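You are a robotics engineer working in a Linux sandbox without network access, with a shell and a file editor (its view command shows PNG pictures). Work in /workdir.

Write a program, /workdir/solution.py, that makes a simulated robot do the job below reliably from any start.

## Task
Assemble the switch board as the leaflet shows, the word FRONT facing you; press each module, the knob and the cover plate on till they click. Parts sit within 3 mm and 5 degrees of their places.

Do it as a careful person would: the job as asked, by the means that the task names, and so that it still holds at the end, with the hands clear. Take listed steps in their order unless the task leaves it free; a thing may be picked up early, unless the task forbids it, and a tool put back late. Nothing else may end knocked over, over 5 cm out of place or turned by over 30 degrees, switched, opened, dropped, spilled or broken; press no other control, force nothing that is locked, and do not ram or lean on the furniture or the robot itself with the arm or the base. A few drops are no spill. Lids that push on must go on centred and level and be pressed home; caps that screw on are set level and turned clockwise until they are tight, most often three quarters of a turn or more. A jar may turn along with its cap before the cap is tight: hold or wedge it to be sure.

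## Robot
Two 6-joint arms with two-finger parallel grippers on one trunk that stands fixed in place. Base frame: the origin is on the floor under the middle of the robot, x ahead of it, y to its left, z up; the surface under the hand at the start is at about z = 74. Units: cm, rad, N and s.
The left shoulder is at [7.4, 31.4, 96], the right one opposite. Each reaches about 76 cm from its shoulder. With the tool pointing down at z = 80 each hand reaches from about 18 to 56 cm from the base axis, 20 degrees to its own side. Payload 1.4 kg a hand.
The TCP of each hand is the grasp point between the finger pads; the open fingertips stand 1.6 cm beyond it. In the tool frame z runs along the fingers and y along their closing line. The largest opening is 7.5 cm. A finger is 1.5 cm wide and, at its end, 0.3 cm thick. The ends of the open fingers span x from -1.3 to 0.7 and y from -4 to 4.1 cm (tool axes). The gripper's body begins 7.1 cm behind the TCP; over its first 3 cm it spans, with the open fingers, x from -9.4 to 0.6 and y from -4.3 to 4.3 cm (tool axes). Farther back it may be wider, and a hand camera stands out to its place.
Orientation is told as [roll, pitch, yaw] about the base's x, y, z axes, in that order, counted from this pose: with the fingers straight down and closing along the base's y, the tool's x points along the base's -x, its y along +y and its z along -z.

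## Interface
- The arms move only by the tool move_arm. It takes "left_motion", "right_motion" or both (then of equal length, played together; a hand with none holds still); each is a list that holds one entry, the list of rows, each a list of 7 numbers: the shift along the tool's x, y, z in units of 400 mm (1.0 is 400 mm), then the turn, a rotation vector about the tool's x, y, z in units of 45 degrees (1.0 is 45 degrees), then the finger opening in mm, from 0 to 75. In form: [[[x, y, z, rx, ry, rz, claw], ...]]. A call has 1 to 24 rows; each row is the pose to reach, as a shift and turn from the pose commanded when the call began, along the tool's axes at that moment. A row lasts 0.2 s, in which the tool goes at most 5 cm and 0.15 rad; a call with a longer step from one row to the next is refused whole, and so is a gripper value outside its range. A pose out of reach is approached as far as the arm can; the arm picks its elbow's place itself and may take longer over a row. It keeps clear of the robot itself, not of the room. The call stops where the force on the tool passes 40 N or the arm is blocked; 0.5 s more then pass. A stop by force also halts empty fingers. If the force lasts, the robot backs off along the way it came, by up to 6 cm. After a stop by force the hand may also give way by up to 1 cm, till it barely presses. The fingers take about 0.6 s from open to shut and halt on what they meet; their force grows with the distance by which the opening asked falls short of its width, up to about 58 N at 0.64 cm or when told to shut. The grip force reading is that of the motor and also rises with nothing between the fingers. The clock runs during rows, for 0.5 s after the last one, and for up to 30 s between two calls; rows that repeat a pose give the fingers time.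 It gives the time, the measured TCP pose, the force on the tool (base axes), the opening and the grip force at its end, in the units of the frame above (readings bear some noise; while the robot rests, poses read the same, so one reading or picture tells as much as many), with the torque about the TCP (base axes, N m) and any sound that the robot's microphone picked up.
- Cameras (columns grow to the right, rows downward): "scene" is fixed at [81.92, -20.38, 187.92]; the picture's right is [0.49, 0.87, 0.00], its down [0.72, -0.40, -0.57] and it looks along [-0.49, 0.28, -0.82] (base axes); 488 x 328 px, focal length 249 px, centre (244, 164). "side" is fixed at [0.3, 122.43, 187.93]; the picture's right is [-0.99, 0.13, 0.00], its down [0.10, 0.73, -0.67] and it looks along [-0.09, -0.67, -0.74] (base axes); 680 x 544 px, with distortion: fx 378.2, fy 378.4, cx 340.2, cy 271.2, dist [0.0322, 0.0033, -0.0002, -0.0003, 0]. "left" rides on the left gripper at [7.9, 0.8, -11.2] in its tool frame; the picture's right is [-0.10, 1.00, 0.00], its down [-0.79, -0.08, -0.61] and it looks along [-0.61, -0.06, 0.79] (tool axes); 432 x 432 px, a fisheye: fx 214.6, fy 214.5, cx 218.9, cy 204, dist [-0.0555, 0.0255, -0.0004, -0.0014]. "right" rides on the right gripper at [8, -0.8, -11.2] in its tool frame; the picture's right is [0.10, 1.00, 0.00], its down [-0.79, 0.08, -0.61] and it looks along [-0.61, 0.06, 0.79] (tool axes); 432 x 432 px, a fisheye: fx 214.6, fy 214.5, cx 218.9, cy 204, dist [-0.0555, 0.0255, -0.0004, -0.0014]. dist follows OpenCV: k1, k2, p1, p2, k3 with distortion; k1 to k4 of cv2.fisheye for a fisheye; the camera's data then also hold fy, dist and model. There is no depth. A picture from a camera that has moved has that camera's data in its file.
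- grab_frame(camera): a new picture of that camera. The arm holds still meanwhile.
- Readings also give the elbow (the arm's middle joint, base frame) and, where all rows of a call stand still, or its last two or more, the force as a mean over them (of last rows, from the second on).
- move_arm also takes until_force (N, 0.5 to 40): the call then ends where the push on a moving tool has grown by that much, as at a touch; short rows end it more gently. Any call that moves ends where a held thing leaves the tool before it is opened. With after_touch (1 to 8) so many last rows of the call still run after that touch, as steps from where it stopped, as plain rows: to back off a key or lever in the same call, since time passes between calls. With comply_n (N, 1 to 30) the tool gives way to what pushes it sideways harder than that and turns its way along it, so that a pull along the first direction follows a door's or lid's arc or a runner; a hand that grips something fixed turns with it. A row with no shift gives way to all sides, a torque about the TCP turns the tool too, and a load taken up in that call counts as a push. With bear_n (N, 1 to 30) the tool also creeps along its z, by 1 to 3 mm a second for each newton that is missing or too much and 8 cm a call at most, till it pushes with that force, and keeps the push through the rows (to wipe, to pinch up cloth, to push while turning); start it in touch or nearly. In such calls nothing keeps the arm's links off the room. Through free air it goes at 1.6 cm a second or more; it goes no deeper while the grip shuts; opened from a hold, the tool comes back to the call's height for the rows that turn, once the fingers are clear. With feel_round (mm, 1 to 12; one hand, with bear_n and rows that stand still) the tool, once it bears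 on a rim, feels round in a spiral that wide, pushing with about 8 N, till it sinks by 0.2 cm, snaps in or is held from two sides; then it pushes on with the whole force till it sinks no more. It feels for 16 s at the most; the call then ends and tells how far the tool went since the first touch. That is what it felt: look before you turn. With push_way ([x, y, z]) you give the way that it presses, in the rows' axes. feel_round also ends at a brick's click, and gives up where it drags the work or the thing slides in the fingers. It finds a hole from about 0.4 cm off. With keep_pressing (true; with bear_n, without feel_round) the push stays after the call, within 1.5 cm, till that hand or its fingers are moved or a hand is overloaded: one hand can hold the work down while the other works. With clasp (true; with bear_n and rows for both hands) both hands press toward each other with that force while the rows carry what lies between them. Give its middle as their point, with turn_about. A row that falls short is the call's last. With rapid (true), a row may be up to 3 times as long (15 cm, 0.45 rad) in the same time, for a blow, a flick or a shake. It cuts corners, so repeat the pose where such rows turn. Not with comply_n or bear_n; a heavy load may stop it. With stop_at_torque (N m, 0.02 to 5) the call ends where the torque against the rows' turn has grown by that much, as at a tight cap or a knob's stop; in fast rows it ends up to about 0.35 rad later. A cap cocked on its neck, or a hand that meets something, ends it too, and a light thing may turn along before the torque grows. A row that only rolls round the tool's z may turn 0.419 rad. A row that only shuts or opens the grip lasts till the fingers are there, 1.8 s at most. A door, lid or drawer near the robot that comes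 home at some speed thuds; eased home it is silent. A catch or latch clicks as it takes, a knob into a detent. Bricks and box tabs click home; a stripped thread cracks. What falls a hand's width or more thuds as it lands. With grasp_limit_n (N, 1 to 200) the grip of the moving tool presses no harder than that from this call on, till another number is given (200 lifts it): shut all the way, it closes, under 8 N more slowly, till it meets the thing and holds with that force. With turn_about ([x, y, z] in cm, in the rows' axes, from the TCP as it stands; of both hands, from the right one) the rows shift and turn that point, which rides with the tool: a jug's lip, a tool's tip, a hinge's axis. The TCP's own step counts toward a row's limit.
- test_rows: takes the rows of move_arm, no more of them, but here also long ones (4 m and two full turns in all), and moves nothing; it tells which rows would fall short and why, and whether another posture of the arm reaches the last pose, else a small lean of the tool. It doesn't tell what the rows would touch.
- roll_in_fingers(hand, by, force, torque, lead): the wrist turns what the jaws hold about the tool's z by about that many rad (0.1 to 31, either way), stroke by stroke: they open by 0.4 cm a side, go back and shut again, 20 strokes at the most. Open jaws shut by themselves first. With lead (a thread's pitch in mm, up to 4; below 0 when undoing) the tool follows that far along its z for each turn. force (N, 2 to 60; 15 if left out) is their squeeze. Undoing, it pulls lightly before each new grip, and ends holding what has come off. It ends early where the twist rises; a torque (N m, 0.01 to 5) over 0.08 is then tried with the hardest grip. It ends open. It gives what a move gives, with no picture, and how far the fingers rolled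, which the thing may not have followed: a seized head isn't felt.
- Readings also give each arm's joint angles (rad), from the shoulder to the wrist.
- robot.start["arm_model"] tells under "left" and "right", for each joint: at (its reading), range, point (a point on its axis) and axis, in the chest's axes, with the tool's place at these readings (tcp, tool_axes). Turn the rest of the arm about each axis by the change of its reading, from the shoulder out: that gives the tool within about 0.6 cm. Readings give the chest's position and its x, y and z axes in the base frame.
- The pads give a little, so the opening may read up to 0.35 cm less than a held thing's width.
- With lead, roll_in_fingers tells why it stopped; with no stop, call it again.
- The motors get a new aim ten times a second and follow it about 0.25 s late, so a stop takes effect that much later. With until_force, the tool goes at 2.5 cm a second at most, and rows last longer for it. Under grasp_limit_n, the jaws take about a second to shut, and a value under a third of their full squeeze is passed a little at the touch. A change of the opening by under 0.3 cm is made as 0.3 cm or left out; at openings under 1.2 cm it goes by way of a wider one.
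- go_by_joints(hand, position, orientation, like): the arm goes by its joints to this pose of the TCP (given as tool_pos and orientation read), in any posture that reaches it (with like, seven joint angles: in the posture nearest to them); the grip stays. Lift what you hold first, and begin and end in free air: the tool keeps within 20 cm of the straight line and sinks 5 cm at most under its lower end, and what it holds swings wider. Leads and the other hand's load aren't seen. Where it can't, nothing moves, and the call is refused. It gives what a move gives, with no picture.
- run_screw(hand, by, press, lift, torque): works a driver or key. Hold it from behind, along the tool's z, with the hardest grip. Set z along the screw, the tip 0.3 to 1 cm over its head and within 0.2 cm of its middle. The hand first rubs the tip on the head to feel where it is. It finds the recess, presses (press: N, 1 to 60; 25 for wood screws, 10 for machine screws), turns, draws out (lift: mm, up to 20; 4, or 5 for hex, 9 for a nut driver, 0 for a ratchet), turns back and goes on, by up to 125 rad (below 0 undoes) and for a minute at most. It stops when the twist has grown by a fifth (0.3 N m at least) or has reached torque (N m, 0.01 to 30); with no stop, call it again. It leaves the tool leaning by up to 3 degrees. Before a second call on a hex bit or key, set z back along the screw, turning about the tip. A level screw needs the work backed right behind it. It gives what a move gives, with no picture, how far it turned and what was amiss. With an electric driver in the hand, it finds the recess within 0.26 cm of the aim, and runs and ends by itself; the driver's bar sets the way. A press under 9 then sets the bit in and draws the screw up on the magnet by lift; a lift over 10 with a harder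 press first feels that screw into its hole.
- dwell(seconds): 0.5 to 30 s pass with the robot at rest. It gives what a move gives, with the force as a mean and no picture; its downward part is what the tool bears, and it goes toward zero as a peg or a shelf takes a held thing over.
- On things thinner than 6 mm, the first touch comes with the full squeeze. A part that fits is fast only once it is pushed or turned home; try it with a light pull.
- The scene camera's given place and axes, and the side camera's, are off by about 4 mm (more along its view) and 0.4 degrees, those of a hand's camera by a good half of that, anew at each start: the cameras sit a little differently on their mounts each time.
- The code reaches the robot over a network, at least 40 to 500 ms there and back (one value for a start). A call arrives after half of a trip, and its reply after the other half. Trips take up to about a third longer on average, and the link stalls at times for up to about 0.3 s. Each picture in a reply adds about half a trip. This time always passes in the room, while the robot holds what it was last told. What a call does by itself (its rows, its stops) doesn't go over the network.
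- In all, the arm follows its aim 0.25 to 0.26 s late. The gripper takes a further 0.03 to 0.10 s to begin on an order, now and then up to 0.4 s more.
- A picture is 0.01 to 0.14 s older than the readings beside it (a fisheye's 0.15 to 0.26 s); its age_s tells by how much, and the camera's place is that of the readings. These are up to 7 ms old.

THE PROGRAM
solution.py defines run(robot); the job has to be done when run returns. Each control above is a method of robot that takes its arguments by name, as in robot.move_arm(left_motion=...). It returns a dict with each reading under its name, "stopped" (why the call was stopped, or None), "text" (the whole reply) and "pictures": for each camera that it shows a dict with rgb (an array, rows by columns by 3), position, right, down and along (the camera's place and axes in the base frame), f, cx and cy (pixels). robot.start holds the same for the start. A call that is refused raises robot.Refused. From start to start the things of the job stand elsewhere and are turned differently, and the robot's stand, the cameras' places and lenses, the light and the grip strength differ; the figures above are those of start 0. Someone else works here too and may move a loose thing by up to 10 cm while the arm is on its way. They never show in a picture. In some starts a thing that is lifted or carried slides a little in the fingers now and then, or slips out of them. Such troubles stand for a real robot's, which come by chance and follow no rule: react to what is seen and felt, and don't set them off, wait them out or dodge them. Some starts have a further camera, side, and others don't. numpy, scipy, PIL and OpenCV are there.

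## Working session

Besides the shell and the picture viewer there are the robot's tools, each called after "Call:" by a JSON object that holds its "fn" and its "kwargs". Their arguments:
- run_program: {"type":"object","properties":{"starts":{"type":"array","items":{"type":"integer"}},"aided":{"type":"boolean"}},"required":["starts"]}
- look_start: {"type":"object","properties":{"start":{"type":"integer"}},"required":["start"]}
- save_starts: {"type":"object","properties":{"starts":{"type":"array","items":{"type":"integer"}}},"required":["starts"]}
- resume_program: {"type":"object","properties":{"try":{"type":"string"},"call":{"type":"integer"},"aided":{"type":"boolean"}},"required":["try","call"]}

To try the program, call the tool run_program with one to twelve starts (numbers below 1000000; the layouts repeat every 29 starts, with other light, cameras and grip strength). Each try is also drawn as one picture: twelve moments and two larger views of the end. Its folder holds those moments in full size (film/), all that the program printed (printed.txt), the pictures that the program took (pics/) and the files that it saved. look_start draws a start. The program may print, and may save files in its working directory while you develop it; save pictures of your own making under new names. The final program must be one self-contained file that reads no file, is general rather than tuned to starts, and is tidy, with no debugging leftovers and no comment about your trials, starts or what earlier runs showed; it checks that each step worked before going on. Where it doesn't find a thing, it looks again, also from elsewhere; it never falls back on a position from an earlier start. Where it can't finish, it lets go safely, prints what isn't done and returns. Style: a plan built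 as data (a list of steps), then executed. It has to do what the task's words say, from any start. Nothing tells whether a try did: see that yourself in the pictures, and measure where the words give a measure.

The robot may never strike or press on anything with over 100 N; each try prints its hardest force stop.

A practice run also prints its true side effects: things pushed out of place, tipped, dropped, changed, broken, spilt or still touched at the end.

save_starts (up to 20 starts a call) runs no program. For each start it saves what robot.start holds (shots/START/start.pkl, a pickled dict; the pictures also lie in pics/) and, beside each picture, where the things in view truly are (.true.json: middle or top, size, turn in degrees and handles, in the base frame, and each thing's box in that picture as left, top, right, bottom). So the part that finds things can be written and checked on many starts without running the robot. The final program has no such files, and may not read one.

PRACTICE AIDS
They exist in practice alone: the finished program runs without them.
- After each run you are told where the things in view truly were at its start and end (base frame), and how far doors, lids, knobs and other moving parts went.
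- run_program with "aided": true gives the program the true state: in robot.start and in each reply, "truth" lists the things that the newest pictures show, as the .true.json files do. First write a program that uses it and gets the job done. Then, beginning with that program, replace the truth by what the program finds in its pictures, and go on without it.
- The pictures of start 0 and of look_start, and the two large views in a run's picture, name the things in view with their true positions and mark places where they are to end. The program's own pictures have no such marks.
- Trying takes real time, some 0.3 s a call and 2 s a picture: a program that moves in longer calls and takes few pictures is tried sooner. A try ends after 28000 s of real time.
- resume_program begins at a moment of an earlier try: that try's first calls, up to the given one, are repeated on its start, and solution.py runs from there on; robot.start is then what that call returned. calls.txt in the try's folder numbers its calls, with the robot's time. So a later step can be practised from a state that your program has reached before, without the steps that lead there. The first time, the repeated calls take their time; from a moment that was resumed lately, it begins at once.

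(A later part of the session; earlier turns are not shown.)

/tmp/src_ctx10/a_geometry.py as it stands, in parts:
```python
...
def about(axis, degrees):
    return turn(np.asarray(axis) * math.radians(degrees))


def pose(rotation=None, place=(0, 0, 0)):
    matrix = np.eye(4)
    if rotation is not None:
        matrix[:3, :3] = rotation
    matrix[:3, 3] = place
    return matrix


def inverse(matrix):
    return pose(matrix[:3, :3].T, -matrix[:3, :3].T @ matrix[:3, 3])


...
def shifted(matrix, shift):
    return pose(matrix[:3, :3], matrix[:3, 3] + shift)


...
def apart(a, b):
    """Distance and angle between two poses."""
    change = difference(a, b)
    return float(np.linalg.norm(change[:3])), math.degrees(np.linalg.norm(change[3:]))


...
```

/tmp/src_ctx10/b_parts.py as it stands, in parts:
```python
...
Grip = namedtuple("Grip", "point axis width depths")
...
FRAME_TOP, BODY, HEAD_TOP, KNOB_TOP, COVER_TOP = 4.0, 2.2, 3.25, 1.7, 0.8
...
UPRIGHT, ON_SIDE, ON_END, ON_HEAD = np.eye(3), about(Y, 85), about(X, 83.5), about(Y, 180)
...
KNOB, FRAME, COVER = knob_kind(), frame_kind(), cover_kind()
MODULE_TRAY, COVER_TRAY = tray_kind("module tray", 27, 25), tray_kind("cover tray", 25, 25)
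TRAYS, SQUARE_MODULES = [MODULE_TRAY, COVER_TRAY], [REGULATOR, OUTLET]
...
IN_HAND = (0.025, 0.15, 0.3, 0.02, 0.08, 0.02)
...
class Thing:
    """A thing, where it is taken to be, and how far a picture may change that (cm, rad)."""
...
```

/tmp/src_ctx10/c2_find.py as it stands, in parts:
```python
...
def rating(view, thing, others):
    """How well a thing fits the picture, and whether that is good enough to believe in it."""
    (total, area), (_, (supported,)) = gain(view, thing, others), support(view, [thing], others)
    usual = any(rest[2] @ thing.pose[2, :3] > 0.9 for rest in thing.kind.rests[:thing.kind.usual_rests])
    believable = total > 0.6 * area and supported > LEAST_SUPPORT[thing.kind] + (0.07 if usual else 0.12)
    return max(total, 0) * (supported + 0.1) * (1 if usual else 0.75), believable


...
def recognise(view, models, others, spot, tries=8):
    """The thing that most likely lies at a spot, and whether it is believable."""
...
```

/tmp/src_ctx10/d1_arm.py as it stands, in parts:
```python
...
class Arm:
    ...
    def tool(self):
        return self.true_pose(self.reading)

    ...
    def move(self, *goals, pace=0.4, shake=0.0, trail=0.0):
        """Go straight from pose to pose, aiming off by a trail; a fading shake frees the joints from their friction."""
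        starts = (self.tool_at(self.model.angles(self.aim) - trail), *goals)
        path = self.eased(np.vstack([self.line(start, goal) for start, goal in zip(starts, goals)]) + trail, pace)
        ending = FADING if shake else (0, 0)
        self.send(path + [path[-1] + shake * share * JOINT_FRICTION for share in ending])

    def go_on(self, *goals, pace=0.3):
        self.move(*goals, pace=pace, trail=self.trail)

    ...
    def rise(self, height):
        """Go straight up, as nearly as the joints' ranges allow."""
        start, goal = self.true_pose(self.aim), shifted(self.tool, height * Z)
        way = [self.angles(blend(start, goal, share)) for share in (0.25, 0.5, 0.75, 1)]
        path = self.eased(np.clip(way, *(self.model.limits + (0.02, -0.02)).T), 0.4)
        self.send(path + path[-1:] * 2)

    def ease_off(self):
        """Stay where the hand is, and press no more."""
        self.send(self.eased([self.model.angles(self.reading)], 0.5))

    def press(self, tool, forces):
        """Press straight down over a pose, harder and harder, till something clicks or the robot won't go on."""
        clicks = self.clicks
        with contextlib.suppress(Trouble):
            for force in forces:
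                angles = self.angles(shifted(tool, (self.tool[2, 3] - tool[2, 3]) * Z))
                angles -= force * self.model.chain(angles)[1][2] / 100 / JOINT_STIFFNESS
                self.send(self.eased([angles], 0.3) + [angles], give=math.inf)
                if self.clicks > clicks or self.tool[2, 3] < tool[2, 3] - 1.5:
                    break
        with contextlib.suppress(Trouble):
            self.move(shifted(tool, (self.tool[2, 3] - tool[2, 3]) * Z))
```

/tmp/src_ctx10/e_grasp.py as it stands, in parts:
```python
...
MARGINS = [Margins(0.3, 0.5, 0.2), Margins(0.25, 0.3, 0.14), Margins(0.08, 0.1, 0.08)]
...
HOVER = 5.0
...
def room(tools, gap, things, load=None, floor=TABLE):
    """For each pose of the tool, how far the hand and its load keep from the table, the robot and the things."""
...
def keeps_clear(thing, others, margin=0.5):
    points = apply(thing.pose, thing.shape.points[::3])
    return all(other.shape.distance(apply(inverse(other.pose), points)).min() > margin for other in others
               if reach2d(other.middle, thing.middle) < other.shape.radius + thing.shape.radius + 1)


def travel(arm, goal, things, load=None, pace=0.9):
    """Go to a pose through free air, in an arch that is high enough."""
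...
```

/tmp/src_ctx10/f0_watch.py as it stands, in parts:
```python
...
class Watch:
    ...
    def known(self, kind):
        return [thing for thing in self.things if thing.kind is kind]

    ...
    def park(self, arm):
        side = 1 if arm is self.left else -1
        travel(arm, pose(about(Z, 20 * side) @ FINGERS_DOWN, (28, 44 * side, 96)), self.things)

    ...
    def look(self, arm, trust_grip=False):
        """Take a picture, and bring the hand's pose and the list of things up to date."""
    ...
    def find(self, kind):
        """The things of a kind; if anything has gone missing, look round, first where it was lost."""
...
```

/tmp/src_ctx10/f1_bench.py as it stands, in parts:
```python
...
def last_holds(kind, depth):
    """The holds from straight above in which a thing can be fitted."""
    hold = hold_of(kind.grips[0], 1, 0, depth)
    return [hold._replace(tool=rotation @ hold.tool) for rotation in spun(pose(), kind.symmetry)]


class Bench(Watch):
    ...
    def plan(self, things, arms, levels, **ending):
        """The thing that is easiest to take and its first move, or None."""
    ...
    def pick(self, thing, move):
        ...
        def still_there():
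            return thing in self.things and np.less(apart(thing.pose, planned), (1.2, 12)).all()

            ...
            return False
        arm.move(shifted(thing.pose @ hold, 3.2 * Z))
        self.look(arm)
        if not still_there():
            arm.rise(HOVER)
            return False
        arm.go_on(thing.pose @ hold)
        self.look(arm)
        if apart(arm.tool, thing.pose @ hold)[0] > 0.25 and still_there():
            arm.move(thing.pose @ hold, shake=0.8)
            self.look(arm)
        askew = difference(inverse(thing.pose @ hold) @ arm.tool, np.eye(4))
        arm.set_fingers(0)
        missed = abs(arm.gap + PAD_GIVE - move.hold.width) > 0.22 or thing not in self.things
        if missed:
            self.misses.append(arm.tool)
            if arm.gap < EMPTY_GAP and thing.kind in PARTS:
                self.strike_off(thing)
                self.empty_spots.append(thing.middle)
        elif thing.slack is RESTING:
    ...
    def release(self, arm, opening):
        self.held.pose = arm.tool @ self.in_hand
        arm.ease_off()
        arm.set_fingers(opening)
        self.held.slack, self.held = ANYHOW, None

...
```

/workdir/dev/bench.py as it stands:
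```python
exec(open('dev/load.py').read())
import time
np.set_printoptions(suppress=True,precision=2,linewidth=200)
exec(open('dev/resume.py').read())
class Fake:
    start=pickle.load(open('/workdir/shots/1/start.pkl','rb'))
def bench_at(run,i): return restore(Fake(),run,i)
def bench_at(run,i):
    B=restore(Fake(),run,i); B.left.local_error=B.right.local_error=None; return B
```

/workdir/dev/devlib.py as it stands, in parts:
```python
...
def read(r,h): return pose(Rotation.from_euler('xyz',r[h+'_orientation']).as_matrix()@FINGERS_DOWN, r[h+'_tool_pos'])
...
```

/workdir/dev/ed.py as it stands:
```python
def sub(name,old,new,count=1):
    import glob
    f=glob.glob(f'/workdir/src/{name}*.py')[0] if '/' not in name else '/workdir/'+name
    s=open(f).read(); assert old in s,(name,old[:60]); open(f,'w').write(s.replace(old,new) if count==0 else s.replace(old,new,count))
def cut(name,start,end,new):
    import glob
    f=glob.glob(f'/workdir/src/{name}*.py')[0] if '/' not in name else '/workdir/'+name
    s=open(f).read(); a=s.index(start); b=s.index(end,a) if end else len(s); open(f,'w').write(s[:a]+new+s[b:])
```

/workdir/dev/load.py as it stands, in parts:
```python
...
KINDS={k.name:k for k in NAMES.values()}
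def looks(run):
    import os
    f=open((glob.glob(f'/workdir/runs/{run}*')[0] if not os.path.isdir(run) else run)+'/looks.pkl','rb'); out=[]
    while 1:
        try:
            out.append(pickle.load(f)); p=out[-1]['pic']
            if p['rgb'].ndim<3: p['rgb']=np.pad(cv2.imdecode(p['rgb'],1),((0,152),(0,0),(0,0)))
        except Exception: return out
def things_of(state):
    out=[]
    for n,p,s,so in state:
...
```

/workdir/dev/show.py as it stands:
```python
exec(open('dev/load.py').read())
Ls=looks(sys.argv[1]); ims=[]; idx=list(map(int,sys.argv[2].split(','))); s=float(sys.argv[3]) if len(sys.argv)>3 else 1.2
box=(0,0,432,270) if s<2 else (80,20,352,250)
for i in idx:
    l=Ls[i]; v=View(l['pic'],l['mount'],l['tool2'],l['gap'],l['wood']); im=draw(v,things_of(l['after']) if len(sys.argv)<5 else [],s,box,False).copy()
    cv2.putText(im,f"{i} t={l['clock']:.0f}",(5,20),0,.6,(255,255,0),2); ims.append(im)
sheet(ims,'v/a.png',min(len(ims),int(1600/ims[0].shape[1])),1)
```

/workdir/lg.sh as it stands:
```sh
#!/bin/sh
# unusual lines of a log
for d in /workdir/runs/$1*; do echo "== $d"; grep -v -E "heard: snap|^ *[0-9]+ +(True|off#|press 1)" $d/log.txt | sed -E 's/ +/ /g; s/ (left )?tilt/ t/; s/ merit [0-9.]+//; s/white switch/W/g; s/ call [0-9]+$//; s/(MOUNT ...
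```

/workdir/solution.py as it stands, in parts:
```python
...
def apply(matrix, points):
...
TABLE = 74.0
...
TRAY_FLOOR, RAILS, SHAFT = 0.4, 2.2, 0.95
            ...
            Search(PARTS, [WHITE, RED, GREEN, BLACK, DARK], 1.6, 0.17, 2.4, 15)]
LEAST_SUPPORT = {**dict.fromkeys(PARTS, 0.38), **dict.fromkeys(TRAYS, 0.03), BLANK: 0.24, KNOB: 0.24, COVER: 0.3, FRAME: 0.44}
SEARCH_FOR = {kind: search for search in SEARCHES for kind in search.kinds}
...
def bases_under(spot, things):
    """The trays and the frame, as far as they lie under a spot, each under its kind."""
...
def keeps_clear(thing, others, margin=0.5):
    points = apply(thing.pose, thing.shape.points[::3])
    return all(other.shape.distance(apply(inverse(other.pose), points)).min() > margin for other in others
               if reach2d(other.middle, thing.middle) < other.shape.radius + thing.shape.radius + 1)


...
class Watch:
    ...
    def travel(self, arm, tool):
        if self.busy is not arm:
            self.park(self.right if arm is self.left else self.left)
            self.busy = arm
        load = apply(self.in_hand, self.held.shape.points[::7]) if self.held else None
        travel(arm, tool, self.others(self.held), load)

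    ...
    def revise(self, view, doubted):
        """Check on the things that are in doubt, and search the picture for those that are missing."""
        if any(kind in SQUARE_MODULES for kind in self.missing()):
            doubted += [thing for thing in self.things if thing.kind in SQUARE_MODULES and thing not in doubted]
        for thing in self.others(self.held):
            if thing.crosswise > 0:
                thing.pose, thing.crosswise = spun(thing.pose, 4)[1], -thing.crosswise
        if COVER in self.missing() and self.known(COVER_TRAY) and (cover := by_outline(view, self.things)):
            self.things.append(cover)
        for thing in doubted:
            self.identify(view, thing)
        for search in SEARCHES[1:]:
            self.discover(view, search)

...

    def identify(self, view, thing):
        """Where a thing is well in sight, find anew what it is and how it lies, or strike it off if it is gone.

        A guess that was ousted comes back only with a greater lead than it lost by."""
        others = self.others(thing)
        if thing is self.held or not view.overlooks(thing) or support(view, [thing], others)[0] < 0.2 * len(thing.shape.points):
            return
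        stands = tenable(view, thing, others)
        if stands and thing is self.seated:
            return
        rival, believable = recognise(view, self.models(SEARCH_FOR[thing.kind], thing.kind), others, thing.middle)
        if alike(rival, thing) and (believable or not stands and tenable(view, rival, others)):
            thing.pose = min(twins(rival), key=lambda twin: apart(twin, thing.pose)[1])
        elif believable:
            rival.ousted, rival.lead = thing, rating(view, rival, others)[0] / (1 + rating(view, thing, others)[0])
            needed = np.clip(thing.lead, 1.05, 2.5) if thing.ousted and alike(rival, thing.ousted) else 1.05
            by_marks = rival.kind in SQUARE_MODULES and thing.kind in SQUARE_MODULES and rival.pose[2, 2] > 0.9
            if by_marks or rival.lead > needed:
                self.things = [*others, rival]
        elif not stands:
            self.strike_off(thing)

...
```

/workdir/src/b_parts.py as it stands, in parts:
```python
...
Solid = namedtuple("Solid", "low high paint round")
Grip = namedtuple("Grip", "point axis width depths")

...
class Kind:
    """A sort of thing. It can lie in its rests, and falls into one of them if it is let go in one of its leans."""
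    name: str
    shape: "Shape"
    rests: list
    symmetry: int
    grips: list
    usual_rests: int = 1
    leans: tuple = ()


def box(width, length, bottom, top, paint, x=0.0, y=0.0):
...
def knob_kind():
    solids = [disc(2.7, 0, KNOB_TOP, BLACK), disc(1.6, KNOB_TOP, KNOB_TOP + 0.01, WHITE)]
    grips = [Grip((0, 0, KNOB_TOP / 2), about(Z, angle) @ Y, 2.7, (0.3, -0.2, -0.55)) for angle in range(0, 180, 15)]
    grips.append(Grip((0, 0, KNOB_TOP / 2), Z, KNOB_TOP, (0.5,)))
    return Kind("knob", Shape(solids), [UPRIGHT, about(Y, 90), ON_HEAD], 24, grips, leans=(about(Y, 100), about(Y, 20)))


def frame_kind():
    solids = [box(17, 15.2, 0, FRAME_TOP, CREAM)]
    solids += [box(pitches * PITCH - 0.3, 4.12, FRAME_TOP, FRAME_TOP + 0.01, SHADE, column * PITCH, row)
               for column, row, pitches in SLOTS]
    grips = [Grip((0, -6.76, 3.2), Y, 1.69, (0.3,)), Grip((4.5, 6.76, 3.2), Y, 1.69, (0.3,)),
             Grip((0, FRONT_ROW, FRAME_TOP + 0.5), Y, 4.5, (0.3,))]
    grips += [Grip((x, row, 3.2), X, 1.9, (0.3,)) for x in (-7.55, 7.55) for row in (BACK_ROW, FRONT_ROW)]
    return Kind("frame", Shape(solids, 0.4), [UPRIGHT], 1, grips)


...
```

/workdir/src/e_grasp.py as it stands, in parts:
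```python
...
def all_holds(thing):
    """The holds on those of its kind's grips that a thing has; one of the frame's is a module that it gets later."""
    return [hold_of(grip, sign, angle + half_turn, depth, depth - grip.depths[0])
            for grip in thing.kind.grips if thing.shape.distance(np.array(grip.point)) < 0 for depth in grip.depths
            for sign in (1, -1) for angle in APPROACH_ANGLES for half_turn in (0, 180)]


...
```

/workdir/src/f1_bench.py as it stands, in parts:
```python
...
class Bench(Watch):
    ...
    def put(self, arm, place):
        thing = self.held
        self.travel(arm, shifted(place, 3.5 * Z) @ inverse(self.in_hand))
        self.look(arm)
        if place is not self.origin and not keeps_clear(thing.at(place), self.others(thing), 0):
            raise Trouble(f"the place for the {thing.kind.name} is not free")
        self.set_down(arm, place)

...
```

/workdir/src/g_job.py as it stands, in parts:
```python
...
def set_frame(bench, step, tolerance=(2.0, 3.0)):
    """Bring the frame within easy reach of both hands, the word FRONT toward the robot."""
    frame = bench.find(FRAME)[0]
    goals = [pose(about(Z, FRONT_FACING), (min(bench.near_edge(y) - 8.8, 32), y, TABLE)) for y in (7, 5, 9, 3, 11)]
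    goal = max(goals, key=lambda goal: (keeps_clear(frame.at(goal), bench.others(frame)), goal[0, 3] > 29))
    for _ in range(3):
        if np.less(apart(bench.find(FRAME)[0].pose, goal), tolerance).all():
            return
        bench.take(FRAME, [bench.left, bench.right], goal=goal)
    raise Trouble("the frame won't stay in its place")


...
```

```bash
cd /workdir && cat > /tmp/e.py <<'EOF'
exec(open('/workdir/dev/ed.py').read())
sub('c2','**dict.fromkeys(TRAYS, 0.03)','**dict.fromkeys(TRAYS, 0.11)')
sub('f0','''        for thing in doubted:
            self.identify(view, thing)
''','''        for thing in doubted:
            (self.follow if thing.kind in TRAYS else self.identify)(view, thing)
''')
sub('f0','''    def identify(self, view, thing):''','''    def follow(self, view, tray):
        """Find a tray anew, in case it has been moved."""
        others = self.others(tray)
        rival, believable = recognise(view, [Thing(tray.kind)], others, tray.middle, tries=4)
        if believable and rating(view, rival, others)[0] > 2 * rating(view, tray, others)[0]:
            tray.pose = rival.pose

    def identify(self, view, thing):''')
sub('f1','''        if apart(arm.tool, thing.pose @ hold)[0] > 0.25 and still_there():
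            arm.move(thing.pose @ hold, shake=0.8)
            self.look(arm)
''','''        for tolerance, sagging in ((0.25, False), (0.35, True)):
            if apart(arm.tool, thing.pose @ hold)[0] > tolerance and still_there():
                arm.move(thing.pose @ hold, shake=0.8, trail=sagging * arm.trail)
                self.look(arm)
''')
sub('d1','''    def ease_off(self):''','''    def sink(self):
        """Go down till the hand, or what it holds, rests on something."""
        height = math.inf
        while self.tool[2, 3] < height - 0.4:
            height = self.tool[2, 3]
            self.go_on(shifted(self.tool, -Z))

    def ease_off(self):''')
open('/workdir/src/f1_bench.py','a').write('''
    def withdraw(self):
        """Leave nothing in the hands, and take them away."""
        arm = self.busy or self.left
        if self.held:
            with contextlib.suppress(Trouble):
                arm.sink()
            with contextlib.suppress(Trouble):
                self.release(arm, self.opening)
                arm.rise(HOVER)
        with contextlib.suppress(Trouble):
            self.park(arm)
''')
sub('g','''    with contextlib.suppress(Trouble):
        bench.park(bench.busy or bench.left)''','''    bench.withdraw()''')
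sub('g','''        if np.less(apart(bench.find(FRAME)[0].pose, goal), tolerance).all():
            return
''','''        frame = bench.find(FRAME)[0]
        trays = [thing for thing in bench.things if thing.kind in TRAYS]
        if np.less(apart(frame.pose, goal), tolerance).all() and keeps_clear(frame, trays, -0.2):
            return
''')
EOF
python3 /tmp/e.py; grep -n "go_on" src/d1_arm.py; python3 - <<'EOF'
import pickle,glob,numpy as np
exec(open('/workdir/dev/load.py').read())
EOF
./mk.sh spy; cat mk.sh
```

```text
145:    def go_on(self, *goals, pace=0.3):
164:            self.go_on(shifted(self.tool, -Z))
#!/bin/sh
cd /workdir; cat src/*.py > solution.py; for f in "$@"; do cat dev/$f.py >> solution.py; done
```

```bash
cd /workdir && cat > /tmp/e.py <<'EOF'
exec(open('/workdir/dev/ed.py').read())
sub('g','''        trays = [thing for thing in bench.things if thing.kind in TRAYS]
        if np.less(apart(frame.pose, goal), tolerance).all() and keeps_clear(frame, trays, -0.2):
''','''        on_tray = any(bases_under(point, bench.others(frame)) for point in apply(frame.pose, 0.9 * FRAME.shape.points[::5]))
        if np.less(apart(frame.pose, goal), tolerance).all() and not on_tray:
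''')
sub('d1','self.go_on(shifted(self.tool, -Z))','self.go_on(shifted(self.tool, -1.5 * Z))')
sub('e','''    points = apply(thing.pose, thing.shape.points[::3])
''','''    """Whether a thing keeps some margin from others, the floors of trays included."""
    points = np.maximum(apply(thing.pose, thing.shape.points[::3]), (-np.inf, -np.inf, TABLE + TRAY_FLOOR / 2))
''')
EOF
python3 /tmp/e.py; ./mk.sh spy; python3 -c "import ast;ast.parse(open('/workdir/solution.py').read())"
```

```text
(no output)
```

Call:
{"fn": "run_program", "kwargs": {"starts": [327,333]}}

```text
start 327: the program ran to its end; ended at 1497 s after 710 calls; force stops 0; side effects: none; picture: runs/060_start327/film.png
truly, at the start (base frame, cm): switch board frame middle [49.7, -8.4, 76.0], turned -11.0 degrees; white switch module middle [50.1, 19.6, 75.5], turned 111.0 degrees; white switch module middle [44.6, 25.8, 76.1], turned -90.0 degrees; black blank module middle [47.1, 7.4, 75.4], turned 48.0 degrees; white switch module middle [52.8, 7.8, 76.1], turned -90.0 degrees; fan regulator module middle [60.3, 23.5, 76.5], turned 111.0 degrees; green pilot light module middle [26.9, 23.7, 75.0], turned 137.0 degrees; red switch module middle [51.2, 12.0, 75.5], turned -79.0 degrees; three-pin outlet module middle [61.0, 16.3, 76.0], turned -90.0 degrees; white switch module middle [43.6, 19.6, 75.5], turned 106.0 degrees; black blank module middle [52.8, 25.8, 76.0], turned -90.0 degrees; round fan knob middle [61.4, 10.1, 75.2], turned 67.0 degrees; brown cover plate middle [51.9, -33.7, 76.6], turned -85.0 degrees; yellow t-shirt middle [40.4, 66.7, 76.8], its own corners (two of the hem, then the upper outer ends) [[38.1, 61.6, 74.1], [32.6, 71.8, 74.2], [32.2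, 71.1, 74.2], [45.1, 64.3, 74.1]], the middle of its top edge [46.2, 71.5, 74.5], 19% lying open; cover tray middle [51.9, -33.7, 75.1], turned -85.0 degrees; module tray middle [52.8, 16.8, 74.7], turned -90.0 degrees
truly, at the end (base frame, cm): switch board frame middle [30.8, 6.5, 76.0], turned -91.0 degrees; white switch module middle [34.6, 5.3, 77.6], turned 89.0 degrees; white switch module middle [34.8, 12.1, 77.6], turned 89.0 degrees; black blank module middle [26.8, 1.0, 77.5], turned 89.0 degrees; white switch module middle [26.9, 3.2, 77.6], turned 88.0 degrees; fan regulator module middle [34.6, 1.9, 78.0], turned -91.0 degrees; green pilot light module middle [27.1, 12.2, 77.4], turned 89.0 degrees; red switch module middle [27.0, 10.0, 77.6], turned 89.0 degrees; three-pin outlet module middle [27.0, 6.6, 77.5], turned -92.0 degrees; white switch module middle [34.7, 9.8, 77.6], turned 89.0 degrees; black blank module middle [34.7, 7.6, 77.5], turned 89.0 degrees; round fan knob middle [34.6, 1.9, 80.0], turned -10.0 degrees; brown cover plate middle [30.8, 6.5, 78.4], turned 89.0 degrees; yellow t-shirt middle [40.4, 66.7, 76.8], its own corners (two of the hem, then the upper outer ends) [[38.1, 61.6, 74.1], [32.6, 71.8, 74.2], [32.2, 71.1, 74.2], [45.1, 64.3, 74.1]], the middle of its top edge [46.2, 71.5, 74.5], 19% lying open; cover tray middle [51.9, -33.7, 75.1], turned -85.0 degrees; module tray middle [52.8, 16.8, 74.7], turned -90.0 degrees
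The switch board is assembled.

start 333: the program ran to its end; ended at 1486 s after 830 calls; force stops 1, the hardest at 40 N; side effects: none; picture: runs/060_start333/film.png
truly, at the start (base frame, cm): switch board frame middle [53.1, -0.3, 76.0], turned -69.0 degrees; white switch module middle [50.8, 29.3, 75.5], turned 45.0 degrees; white switch module middle [39.9, 42.4, 75.1], turned -87.0 degrees; black blank module middle [44.6, 23.8, 76.0], turned -90.0 degrees; white switch module middle [54.9, 16.0, 75.5], turned -65.0 degrees; fan regulator module middle [59.8, 31.8, 76.5], turned 170.0 degrees; green pilot light module middle [44.5, 19.3, 75.4], turned 90.0 degrees; red switch module middle [44.4, 35.3, 75.5], turned -19.0 degrees; three-pin outlet module middle [62.1, 24.1, 76.0], turned -155.0 degrees; white switch module middle [44.6, 29.8, 76.1], turned -90.0 degrees; black blank module middle [59.9, 37.4, 75.4], turned 96.0 degrees; round fan knob middle [61.5, 15.1, 75.2], turned -25.0 degrees; brown cover plate middle [51.8, -27.1, 76.6], turned -88.0 degrees; yellow t-shirt middle [40.4, 76.7, 76.8], its own corners (two of the hem, then the upper outer ends) [[38.1, 71.6, 74.1], [32.6, 81.8, 74.2], [32.2, 81.1, 74.2], [45.1, 74.3, 74.1]], the middle of its top edge [46.2, 81.5, 74.5], 19% lying open; cover tray middle [51.8, -27.1, 75.1], turned -88.0 degrees; module tray middle [52.8, 26.8, 74.7], turned -90.0 degrees
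truly, at the end (base frame, cm): switch board frame middle [30.7, 6.3, 76.0], turned -90.0 degrees; white switch module middle [34.5, 5.2, 77.6], turned 90.0 degrees; white switch module middle [26.8, 3.0, 77.6], turned 90.0 degrees; black blank module middle [34.5, 7.5, 77.4], turned 90.0 degrees; white switch module middle [34.5, 12.0, 77.5], turned 90.0 degrees; fan regulator module middle [34.5, 1.9, 78.0], turned 90.0 degrees; green pilot light module middle [26.8, 12.0, 77.5], turned 90.0 degrees; red switch module middle [26.8, 9.7, 77.6], turned 90.0 degrees; three-pin outlet module middle [26.8, 6.3, 77.5], turned -90.0 degrees; white switch module middle [34.5, 9.7, 77.6], turned 90.0 degrees; black blank module middle [26.9, 0.7, 77.5], turned 90.0 degrees; round fan knob middle [34.5, 1.9, 80.0], turned -140.0 degrees; brown cover plate middle [30.7, 6.3, 78.4], turned -90.0 degrees; cover tray middle [51.8, -27.1, 75.1], turned -88.0 degrees; module tray middle [55.5, 26.6, 74.7], turned -82.0 degrees; yellow t-shirt middle [40.4, 76.7, 76.8], its own corners (two of the hem, then the upper outer ends) [[38.1, 71.6, 74.1], [32.6, 81.8, 74.2], [32.2, 81.1, 74.2], [45.1, 74.3, 74.1]], the middle of its top edge [46.2, 81.5, 74.5], 19% lying open
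The switch board is assembled.
```

```bash
cd /workdir && ./lg.sh 060_start327 'look#|TROUBLE|False|frame' 200 | head -40; echo; ./lg.sh 060_start333 'look#|TROUBLE|False|knob|stopped' 200 | tail -30; python3 dev/show.py 059_start327 9,10,11,12 >/dev/null; sed -n 26,34p runs/059_start327/calls.txt
```

```text
== /workdir/runs/060_start327
 8 look#0 hand 0.0 0.1 +frame[51. -9.] +W[44. 19.] +fan regulator[60. 24.] +outlet[61. 16.] +W[50. 19.] +red switch[52. 12.] +W[45. 25.] +W[54. 7.] +blank[48. 7.] +blank[53. 26.] +knob[62. 10.]
 36 look#4 hand 0.1 0.6 +cover[ 52. -34.]
 43 look#5 hand 0.3 1.6 +pilot light[27. 24.]
 43 pick? frame [49.9 -8.5 76. ] up [ 0. -0. 1.] right t -10 w 1.69 open 3.9 [29.78 1. ] #6
 80 pick? frame [29.9 0.8 76. ] up [0. 0. 1.] t -10 w 1.69 open 3.9 [31.98 7. ] #13
 202 look#29 hand 0.2 0.2 -W[50. 20.] +W[52. 17.]
 202 False [5.71, 1.63] 
1398 TROUBLE the right arm was stopped short
1402 TROUBLE the cover did not click

== /workdir/runs/060_start333
 9 look#0 hand 0.1 0.2 +frame[52. -1.] +W[40. 43.] +W[51. 29.] +red switch[45. 35.] +pilot light[44. 19.] +outlet[62. 23.] +W[55. 15.] +fan regulator[60. 31.] +W[45. 30.] +blank[61. 37.] +blank[45. 24
 33 look#4 hand 0.3 0.8 +cover[ 52. -27.]
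 331 TROUBLE the left arm was stopped short
 426 False [4.4, 5.8] 
 438 False [4.35, 5.85] 
 478 False [4.35, 6.75] 
1054 pick? knob [61.9 14.5 75.2] up [ 0. -0. 1.] t -30 w 2.7 open 4.9 [32.15 30. ] #203
1075 look#207 hand 0.1 0.5 +knob[66. 15.]
1075 False [0.0, 4.9] 
1075 pick? knob [66.4 15.2 74.9] up [0. 0. 1.] t -40 w 2.7 open 4.9 [32.33 30. ] #208
1102 False [0.0, 4.92] 
1107 look#214 hand 0.2 0.5 +knob[68. 16.]
1107 pick? knob [68.1 16.3 75.3] up [ 0. -0. 1.] t -40 w 2.7 open 3.3 [33.03 30. ] #215
1146 pick? knob [33.3 30.5 74.9] up [ 0. -0. 1.] t -0 w 2.7 open 4.9 last #223
1191 MOUNT knob  [ 30.65 6.6 -90.44] #231
1275 call 724 stopped in row 1 (right hand): the arm was blocked (hand on something outside); the commanded pose is now the measured one ['stopped in row 1 (right hand): the arm was blocked (hand on s
1275 TROUBLE the right arm was stopped short
1278 TROUBLE the cover did not click
1356 call 761 stopped in row 4 (right hand): the arm was blocked (hand on something outside); the commanded pose is now the measured one ['stopped in row 4 (right hand): the arm was blocked (hand on s
1356 TROUBLE the right arm was stopped short
1360 TROUBLE the cover did not click
26 69.1 s move_arm
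27 69.4 s grab_frame
28 73.2 s move_arm
29 73.6 s grab_frame
30 76.2 s move_arm
31 77.5 s move_arm
32 79.3 s move_arm
33 81.8 s move_arm
34 82.1 s grab_frame
```

View /workdir/v/a.png

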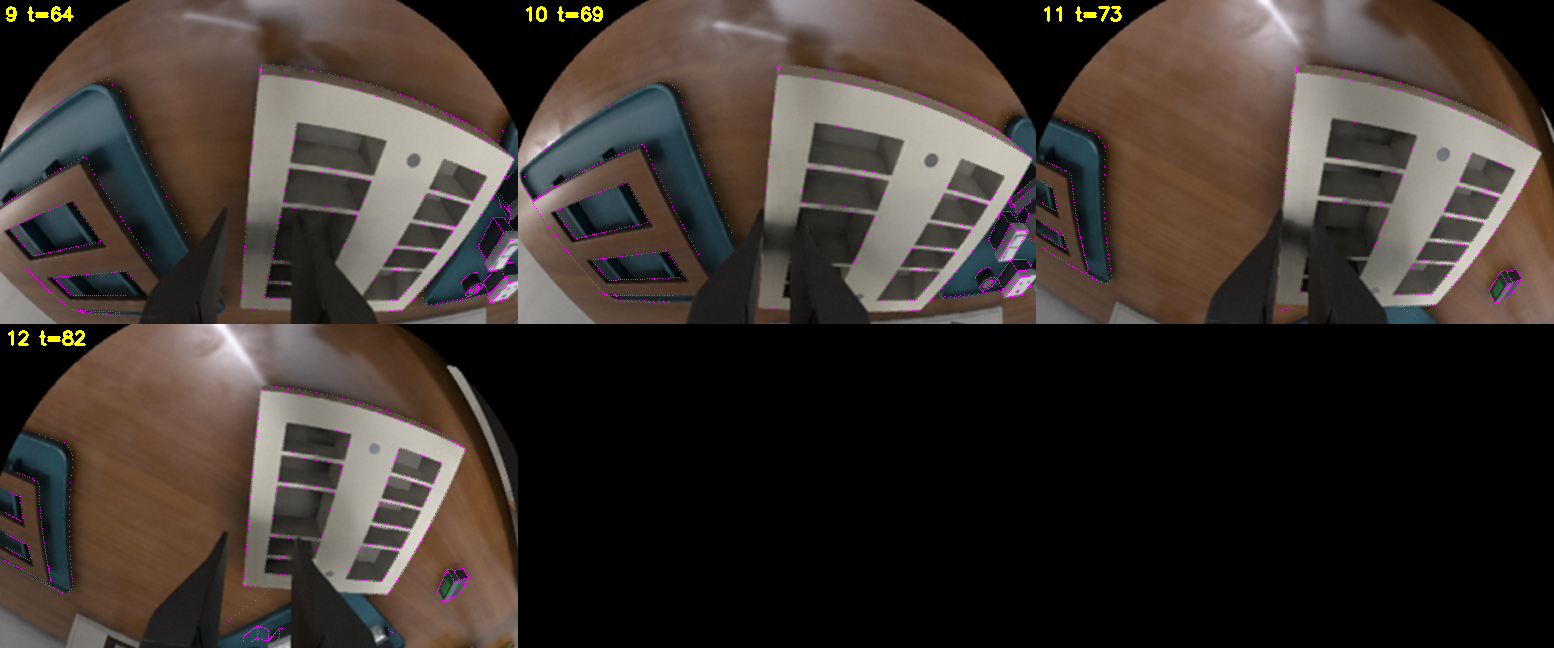

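```bash
cd /workdir && cat > /tmp/k.py <<'EOF'
exec(open('dev/load.py').read())
np.set_printoptions(suppress=True,precision=1,linewidth=200)
import glob,os
for run in sorted(glob.glob('runs/059_*')+glob.glob('runs/060_*')+glob.glob('runs/055_*')):
    f=open(run+'/looks.pkl','rb'); out=[]
    for i in range(26):
        l=pickle.load(f)
        T=things_of(l['after'])
        for t in T:
            if t.slack is IN_HAND and t.kind is FRAME:
                p=apply(t.pose,t.shape.points); out.append('%d%s low %.1f mid %.1f'%(i,l['side'][0],p[:,2].min()-74,t.pose[2,3]-74))
    print(run[-12:],' | '.join(out))
EOF
python3 /tmp/k.py
```

```text
055_start310 9r low 1.3 mid 2.2 | 10r low 0.5 mid 1.2
055_start311 9l low 1.3 mid 2.3 | 10l low 1.4 mid 2.2
055_start312 9r low 1.6 mid 2.5 | 10r low 1.9 mid 2.3
055_start313 10l low 1.3 mid 2.2 | 11l low 1.5 mid 2.2
055_start314 9l low 1.0 mid 1.9 | 10l low 1.4 mid 2.2
055_start315 10r low 1.2 mid 2.1 | 11r low 1.5 mid 2.1
055_start316 10l low 1.9 mid 2.6 | 11l low 1.8 mid 2.3 | 16l low 3.3 mid 3.8 | 17l low 2.6 mid 2.8
055_start317 9r low 1.9 mid 2.7 | 10r low 1.6 mid 2.1
055_start318 9l low 2.0 mid 2.8 | 10l low 2.1 mid 2.4
055_start319 9l low 1.6 mid 2.3 | 10l low 1.1 mid 2.0
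055_start320 10l low 2.1 mid 2.8 | 11l low 2.4 mid 2.7
055_start321 9r low 2.2 mid 2.8 | 10r low 1.5 mid 2.3
059_start322 9r low 2.4 mid 3.1 | 10r low 1.3 mid 1.9 | 15l low 3.6 mid 4.0 | 16l low 2.6 mid 2.8
059_start323 10l low 2.3 mid 3.0 | 11l low 2.1 mid 2.4
059_start324 9r low 2.2 mid 2.9 | 10r low 2.0 mid 2.5 | 15l low 2.8 mid 3.3 | 16l low 2.6 mid 2.7
059_start325 9r low 1.6 mid 2.4 | 10r low 1.5 mid 2.2 | 15l low 3.5 mid 3.6 | 16l low 1.9 mid 2.4
059_start326 9r low 1.5 mid 2.3 | 10r low 1.3 mid 2.0
059_start327 10r low 2.2 mid 2.9 | 11r low 1.0 mid 1.6 | 17l low 3.3 mid 3.7 | 18l low 2.6 mid 2.7
059_start328 10l low 1.5 mid 2.3 | 11l low 1.3 mid 2.1
059_start329 9r low 0.8 mid 1.9 | 10r low 1.7 mid 2.2
059_start330 9l low 1.2 mid 2.1 | 10l low 1.8 mid 2.5
059_start331 11r low 1.1 mid 2.0 | 12r low 1.4 mid 2.2
059_start332 10l low 1.7 mid 2.5 | 11l low 1.7 mid 2.4
059_start333 9l low 1.3 mid 2.2 | 10l low 1.4 mid 2.2
060_start327 10r low 2.2 mid 2.9 | 11r low 1.7 mid 2.3 | 17l low 3.6 mid 3.7 | 18l low 1.7 mid 2.3
060_start333 10l low 1.4 mid 2.2 | 11l low 1.6 mid 2.3
```

```bash
cd /workdir && cat > /tmp/k.py <<'EOF'
exec(open('dev/load.py').read())
np.set_printoptions(suppress=True,precision=1,linewidth=200)
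import glob,os,collections
S=collections.defaultdict(list)
for run in sorted(glob.glob('runs/059_*')+glob.glob('runs/060_*')):
    f=open(run+'/looks.pkl','rb'); prev=None; n=0
    while 1:
        try: l=pickle.load(f)
        except Exception: break
        T=[(nm,p,s) for nm,p,s,so in l['after'] if s==IN_HAND]
        if T:
            n+=1; k=KINDS[T[0][0]]; low=apply(T[0][1],k.shape.points)[:,2].min()
            if n==1: S[k.name,'rise'].append(l['tool2'][2,3]-prev['tool2'][2,3]); S[k.name,'low1'].append(low-74)
            if n==2: S[k.name,'low2'].append(low-74)
        else: n=0
        prev=l
for k in sorted(S): print(k,len(S[k]),np.percentile(S[k],(0,10,50,90)))
EOF
python3 /tmp/k.py
```

```text
('blank', 'low1') 60 [4.3 4.5 4.7 4.9]
('blank', 'low2') 60 [2.8 3.2 3.5 6.2]
('blank', 'rise') 60 [4.1 4.3 4.7 4.9]
('cover', 'low1') 16 [3.9 5.3 6.3 6.6]
('cover', 'low2') 16 [2.9 5.5 7.7 8.1]
('cover', 'rise') 16 [4.  4.  4.1 4.4]
('fan regulator', 'low1') 26 [4.1 4.5 4.7 4.9]
('fan regulator', 'low2') 26 [3.2 3.3 4.9 6.2]
('fan regulator', 'rise') 26 [3.9 4.  4.5 4.8]
('frame', 'low1') 19 [0.8 1.2 2.2 3.5]
('frame', 'low2') 19 [1.  1.3 1.7 2.6]
('frame', 'rise') 19 [2.2 2.5 3.2 3.7]
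('knob', 'low1') 25 [3.9 4.4 4.7 4.9]
('knob', 'low2') 25 [3.3 3.3 7.7 8.1]
('knob', 'rise') 25 [3.9 4.1 4.5 4.8]
('outlet', 'low1') 26 [4.  4.4 4.6 4.8]
('outlet', 'low2') 26 [2.9 3.2 4.7 6.1]
('outlet', 'rise') 26 [3.9 4.  4.4 4.7]
('pilot light', 'low1') 33 [4.4 4.6 4.7 4.9]
('pilot light', 'low2') 33 [3.1 3.2 3.6 6.1]
('pilot light', 'rise') 33 [4.2 4.4 4.7 4.8]
('red switch', 'low1') 28 [4.1 4.5 4.7 4.9]
('red switch', 'low2') 28 [2.9 3.2 3.6 6.1]
('red switch', 'rise') 28 [3.8 4.2 4.6 4.9]
('white switch', 'low1') 120 [4.1 4.5 4.8 5. ]
('white switch', 'low2') 120 [3.  3.2 3.6 6.1]
('white switch', 'rise') 120 [4.1 4.4 4.6 4.9]
```

```bash
cd /workdir && cat > /tmp/e.py <<'EOF'
exec(open('/workdir/dev/ed.py').read())
sub('b','Grip = namedtuple("Grip", "point axis width depths")','Grip = namedtuple("Grip", "point axis width depths merit", defaults=[0.0])')
sub('b','''    """A sort of thing. It can lie in its rests, and falls into one of them if it is let go in one of its leans."""''',
'''    """A sort of thing. It can lie in its rests, and falls into one of them if it is let go in one of its leans.

    Its sag is how far it hangs below the hand's aim when it is carried."""''')
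sub('b','''    leans: tuple = ()
''','''    leans: tuple = ()
    sag: float = 0.0
''')
sub('b','''    grips = [Grip((0, 0, KNOB_TOP / 2), about(Z, angle) @ Y, 2.7, (0.3, -0.2, -0.55)) for angle in range(0, 180, 15)]
''','''    grips = [Grip((0, 0, KNOB_TOP / 2 + higher), about(Z, angle) @ Y, 2.7, (0.3,), -higher)
             for higher in (0, 0.45, 0.8) for angle in range(0, 180, 15)]
''')
sub('b','[UPRIGHT], 1, grips)','[UPRIGHT], 1, grips, sag=3.5)')
sub('e','depth, depth - grip.depths[0])','depth, grip.merit + depth - grip.depths[0])')
sub('f0','load = apply(self.in_hand, self.held.shape.points[::7]) if self.held else None','load = apply(self.in_hand, self.held.shape.points[::7]) + self.held.kind.sag * Z if self.held else None')
sub('f1','''        arm.rise(HOVER)
        view = self.look(arm)
        if board''','''        arm.rise(HOVER + thing.kind.sag)
        view = self.look(arm)
        if board''')
sub('f1','self.travel(arm, shifted(place, 3.5 * Z) @ inverse(self.in_hand))','self.travel(arm, shifted(place, (3.5 + thing.kind.sag) * Z) @ inverse(self.in_hand))')
EOF
python3 /tmp/e.py; cut -c1-260 runs/060_start333/log.txt | awk '$1>=300 && $1<=540 || $1>1190'; echo;  cut -c1-260 runs/060_start327/log.txt | awk '$1>1300'
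```

```text
 316    off#58 [ 0.15 -0.11  1.3  -0.2  -0.16 -0.11] True
 331    call 178 stopped in row 5 (left hand): the force on the tool passed its limit at 40 N (the readings are from after the stop); the commanded pose is now the measured one ['heard: snap', 'stopped in row 5 (left hand): the force on the tool passed its lim
 331 TROUBLE the left arm was stopped short
 332 press 1 3 [ 0.13 -0.6   0.23  1.47  0.29 -0.04]
 334 MOUNT blank [ 0.03 -0.07  1.27 -0.21  0.12 -0.15] board [ 30.77   6.77 -90.01] #59 call 180
 334 pick? white switch [32.  29.9 75. ] up [-1.  -0.   0.1] left tilt 30 w 4.5 open 6.7 merit 11.0 [32.06 30.  ] #60 call 181
 347     True 4.4 [ 0.01 -0.02 -0.04 -0.1   2.57  0.23]
 363 pick? white switch [32.1 30.2 75.6] up [0. 0. 1.] left tilt -0 w 4.5 open 6.7 merit 6.3 last #66 call 199
 376     True 4.4 [ 0.14 -0.    0.    0.08 -1.56 -0.18]
 391    off#73 [ 0.12 -0.04  1.42 -0.09  0.12  0.06] True
 407    call 225 None ['heard: snap'] [-0.6, -1.1, 18.2]
 409 press 1 3 [ 0.35 -0.59  0.03  1.32  0.55 -0.19]
 411 MOUNT white switch [ 0.03  0.01  1.4  -0.15  0.27 -0.02] board [ 30.66   6.7  -90.46] #74 call 227
 411 pick? fan regulator [60.  31.5 76.6] up [-0.  0.  1.] left tilt -20 w 4.44 open 5.8 merit 11.5 [32.11 30.  ] #75 call 228
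 426     False [4.4, 5.8] 
 426 pick? fan regulator [59.9 31.7 76.6] up [ 0. -0.  1.] left tilt -20 w 4.5 open 5.9 merit 10.8 [31.59 30.  ] #79 call 238
 438     False [4.35, 5.85] 
 438 pick? fan regulator [59.9 31.7 76.6] up [-0. -0.  1.] left tilt -20 w 4.44 open 5.8 merit 11.3 [31.53 30.  ] #83 call 248
 449     True 4.4 [ 0.18  0.04 -0.07  0.08  0.85 -0.23]
 462 pick? fan regulator [31.7 29.9 76.2] up [-0.  0.  1.] left tilt 0 w 4.5 open 6.7 merit 6.3 last #89 call 264
 478     False [4.35, 6.75] 
 478 pick? fan regulator [31.5 29.9 76.2] up [-0. -0.  1.] left tilt -0 w 4.5 open 6.7 merit 6.3 last #93 call 275
 493     True 4.4 [ 0.07 -0.    0.11  0.36 -1.34 -0.15]
 507    off#100 [ 0.16 -0.08  0.7  -0.33 -0.15  0.38] True
 520    call 300 None ['heard: snap'] [-1.0, 1.8, 13.9]
 522 press 1 2 [ 0.29 -0.48  0.26  0.93  0.47 -0.08]
 524 MOUNT fan regulator [ 0.05 -0.02  0.69 -0.37  0.08  0.35] board [ 30.54   6.69 -90.51] #101 call 302
 524 pick? pilot light [44.4 19.  75.5] up [-1.   0.   0.1] left tilt -0 w 3.35 open 5.6 merit 14.3 [32.01 31.62] #102 call 303
 539     True 3.2 [-0.08  0.05 -0.38 -0.33 -0.41  0.45]
1191 MOUNT knob [ 0.01  0.11  0.25  0.38 -0.54 -0.25] board [ 30.65   6.6  -90.44] #231 call 682
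1191 pick? cover [ 51.9 -27.9  76.6] up [-0. -0.  1.] right tilt 0 w 2.96 open 5.2 merit 6.3 last #232 call 683
1214     True 2.92 [ 0.03 -0.02  0.01 -0.4   0.64  0.34]
1275    call 724 stopped in row 1 (right hand): the arm was blocked (hand on something outside); the commanded pose is now the measured one ['stopped in row 1 (right hand): the arm was blocked (hand on something outside); the commanded pose is now the measured
1275 TROUBLE the right arm was stopped short
1276 press 0 7 [ 0.39  0.34 -1.09 -0.78  0.77 -0.08]
1278 TROUBLE the cover did not click
1278 RECOVER #244 call 727
1281    off#244 [-0.16 -0.12  0.64  1.48 -4.78 -0.17] True
1356    call 761 stopped in row 4 (right hand): the arm was blocked (hand on something outside); the commanded pose is now the measured one ['stopped in row 4 (right hand): the arm was blocked (hand on something outside); the commanded pose is now the measured
1356 TROUBLE the right arm was stopped short
1358 press 0 7 [ 0.14  0.12 -1.1  -0.32  0.21 -0.01]
1360 TROUBLE the cover did not click
1360 RECOVER #251 call 764
1362    off#251 [-0.39  0.09  0.54 -2.76 -4.44  0.07] True
1362 pick? cover [30.5  5.8 79. ] up [ 0.1 -0.   1. ] right tilt -13 w 2.53 open 3.4 merit 9.4 [ 27.98 -28.  ] #252 call 766
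1385     True 2.45 [ 0.18 -0.    0.83  1.17  0.65  0.24]
1399 pick? cover [ 28.  -28.   74.4] up [-0. -0.  1.] right tilt 0 w 2.96 open 5.2 merit 5.2 last #260 call 788
1422     True 2.92 [-0.04 -0.    0.49 -0.07  0.18  0.25]
1474    call 825 None ['heard: snap'] [-0.4, 0.4, 20.8]
1477 press 1 3 [ 0.15  0.12 -0.43 -0.37  0.22  0.07]
1479 MOUNT cover [ 0.  -0.   0.6  0.   0.   0. ] board [ 30.85   6.28 -90.24] #272 call 827
1486 END cpu 100

1301 press 1 3 [ 0.27 -0.21  0.05  0.43  0.26 -0.23]
1303 MOUNT knob [-0.14  0.06  0.14 -0.11  0.06 -0.05] board [ 31.18   6.34 -91.14] #205 call 632
1303 pick? cover [ 52.5 -33.9  76.6] up [-0. -0.  1.] right tilt -0 w 2.96 open 5.2 merit 6.3 last #206 call 633
1331     True 2.94 [-0.14 -0.01 -0.23 -0.7   0.02 -0.19]
1398    call 672 stopped in row 4 (right hand): the arm was blocked (hand on something outside); the commanded pose is now the measured one ['stopped in row 4 (right hand): the arm was blocked (hand on something outside); the commanded pose is now the measured
1398 TROUBLE the right arm was stopped short
1400 press 0 7 [ 0.13  0.3  -0.83 -0.57  0.28 -0.12]
1402 TROUBLE the cover did not click
1402 RECOVER #217 call 675
1405    off#217 [-0.04  0.09  0.79 -0.32  5.95 -0.25] True
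1484    call 705 None ['heard: snap'] [1.0, 2.1, 21.4]
1487 press 1 3 [ 0.33  0.24 -0.1  -0.63  0.44  0.02]
1489 MOUNT cover [-0.09  0.12  0.1  -1.61 -0.19  0.46] board [ 30.84   6.34 -91.68] #223 call 707
1497 END cpu 69
```

```bash
cd /workdir && cat > /tmp/k.py <<'EOF'
exec(open('dev/bench.py').read())
B=bench_at('059_start333',207)
k=B.known(KNOB)[0]; tr=B.known(MODULE_TRAY)[0]
th,mv=B.plan([k],[B.left,B.right],MARGINS,last_holds=last_holds(KNOB,.3))
t=k.pose@mv.hold.tool
print(mv.merit,mv.opening,mv.hold.merit,'tilt %.0f'%math.degrees(math.asin(t[2,0])),apply(inverse(k.pose)@t,[(x,0,1.6) for x in (-.7,0,.65)]),t[:3,1],room([t],mv.opening,[tr]),room([t],2.7,[tr]))
EOF
python3 /tmp/k.py; ./mk.sh spy
```

```text
10.111334900238909 4.9 -0.8 tilt -40 [[ 0.17 -0.63  1.81]
 [ 0.03 -0.11  1.36]
 [-0.1   0.37  0.94]] [0.97 0.26 0.  ] [0.44] [0.65]
```

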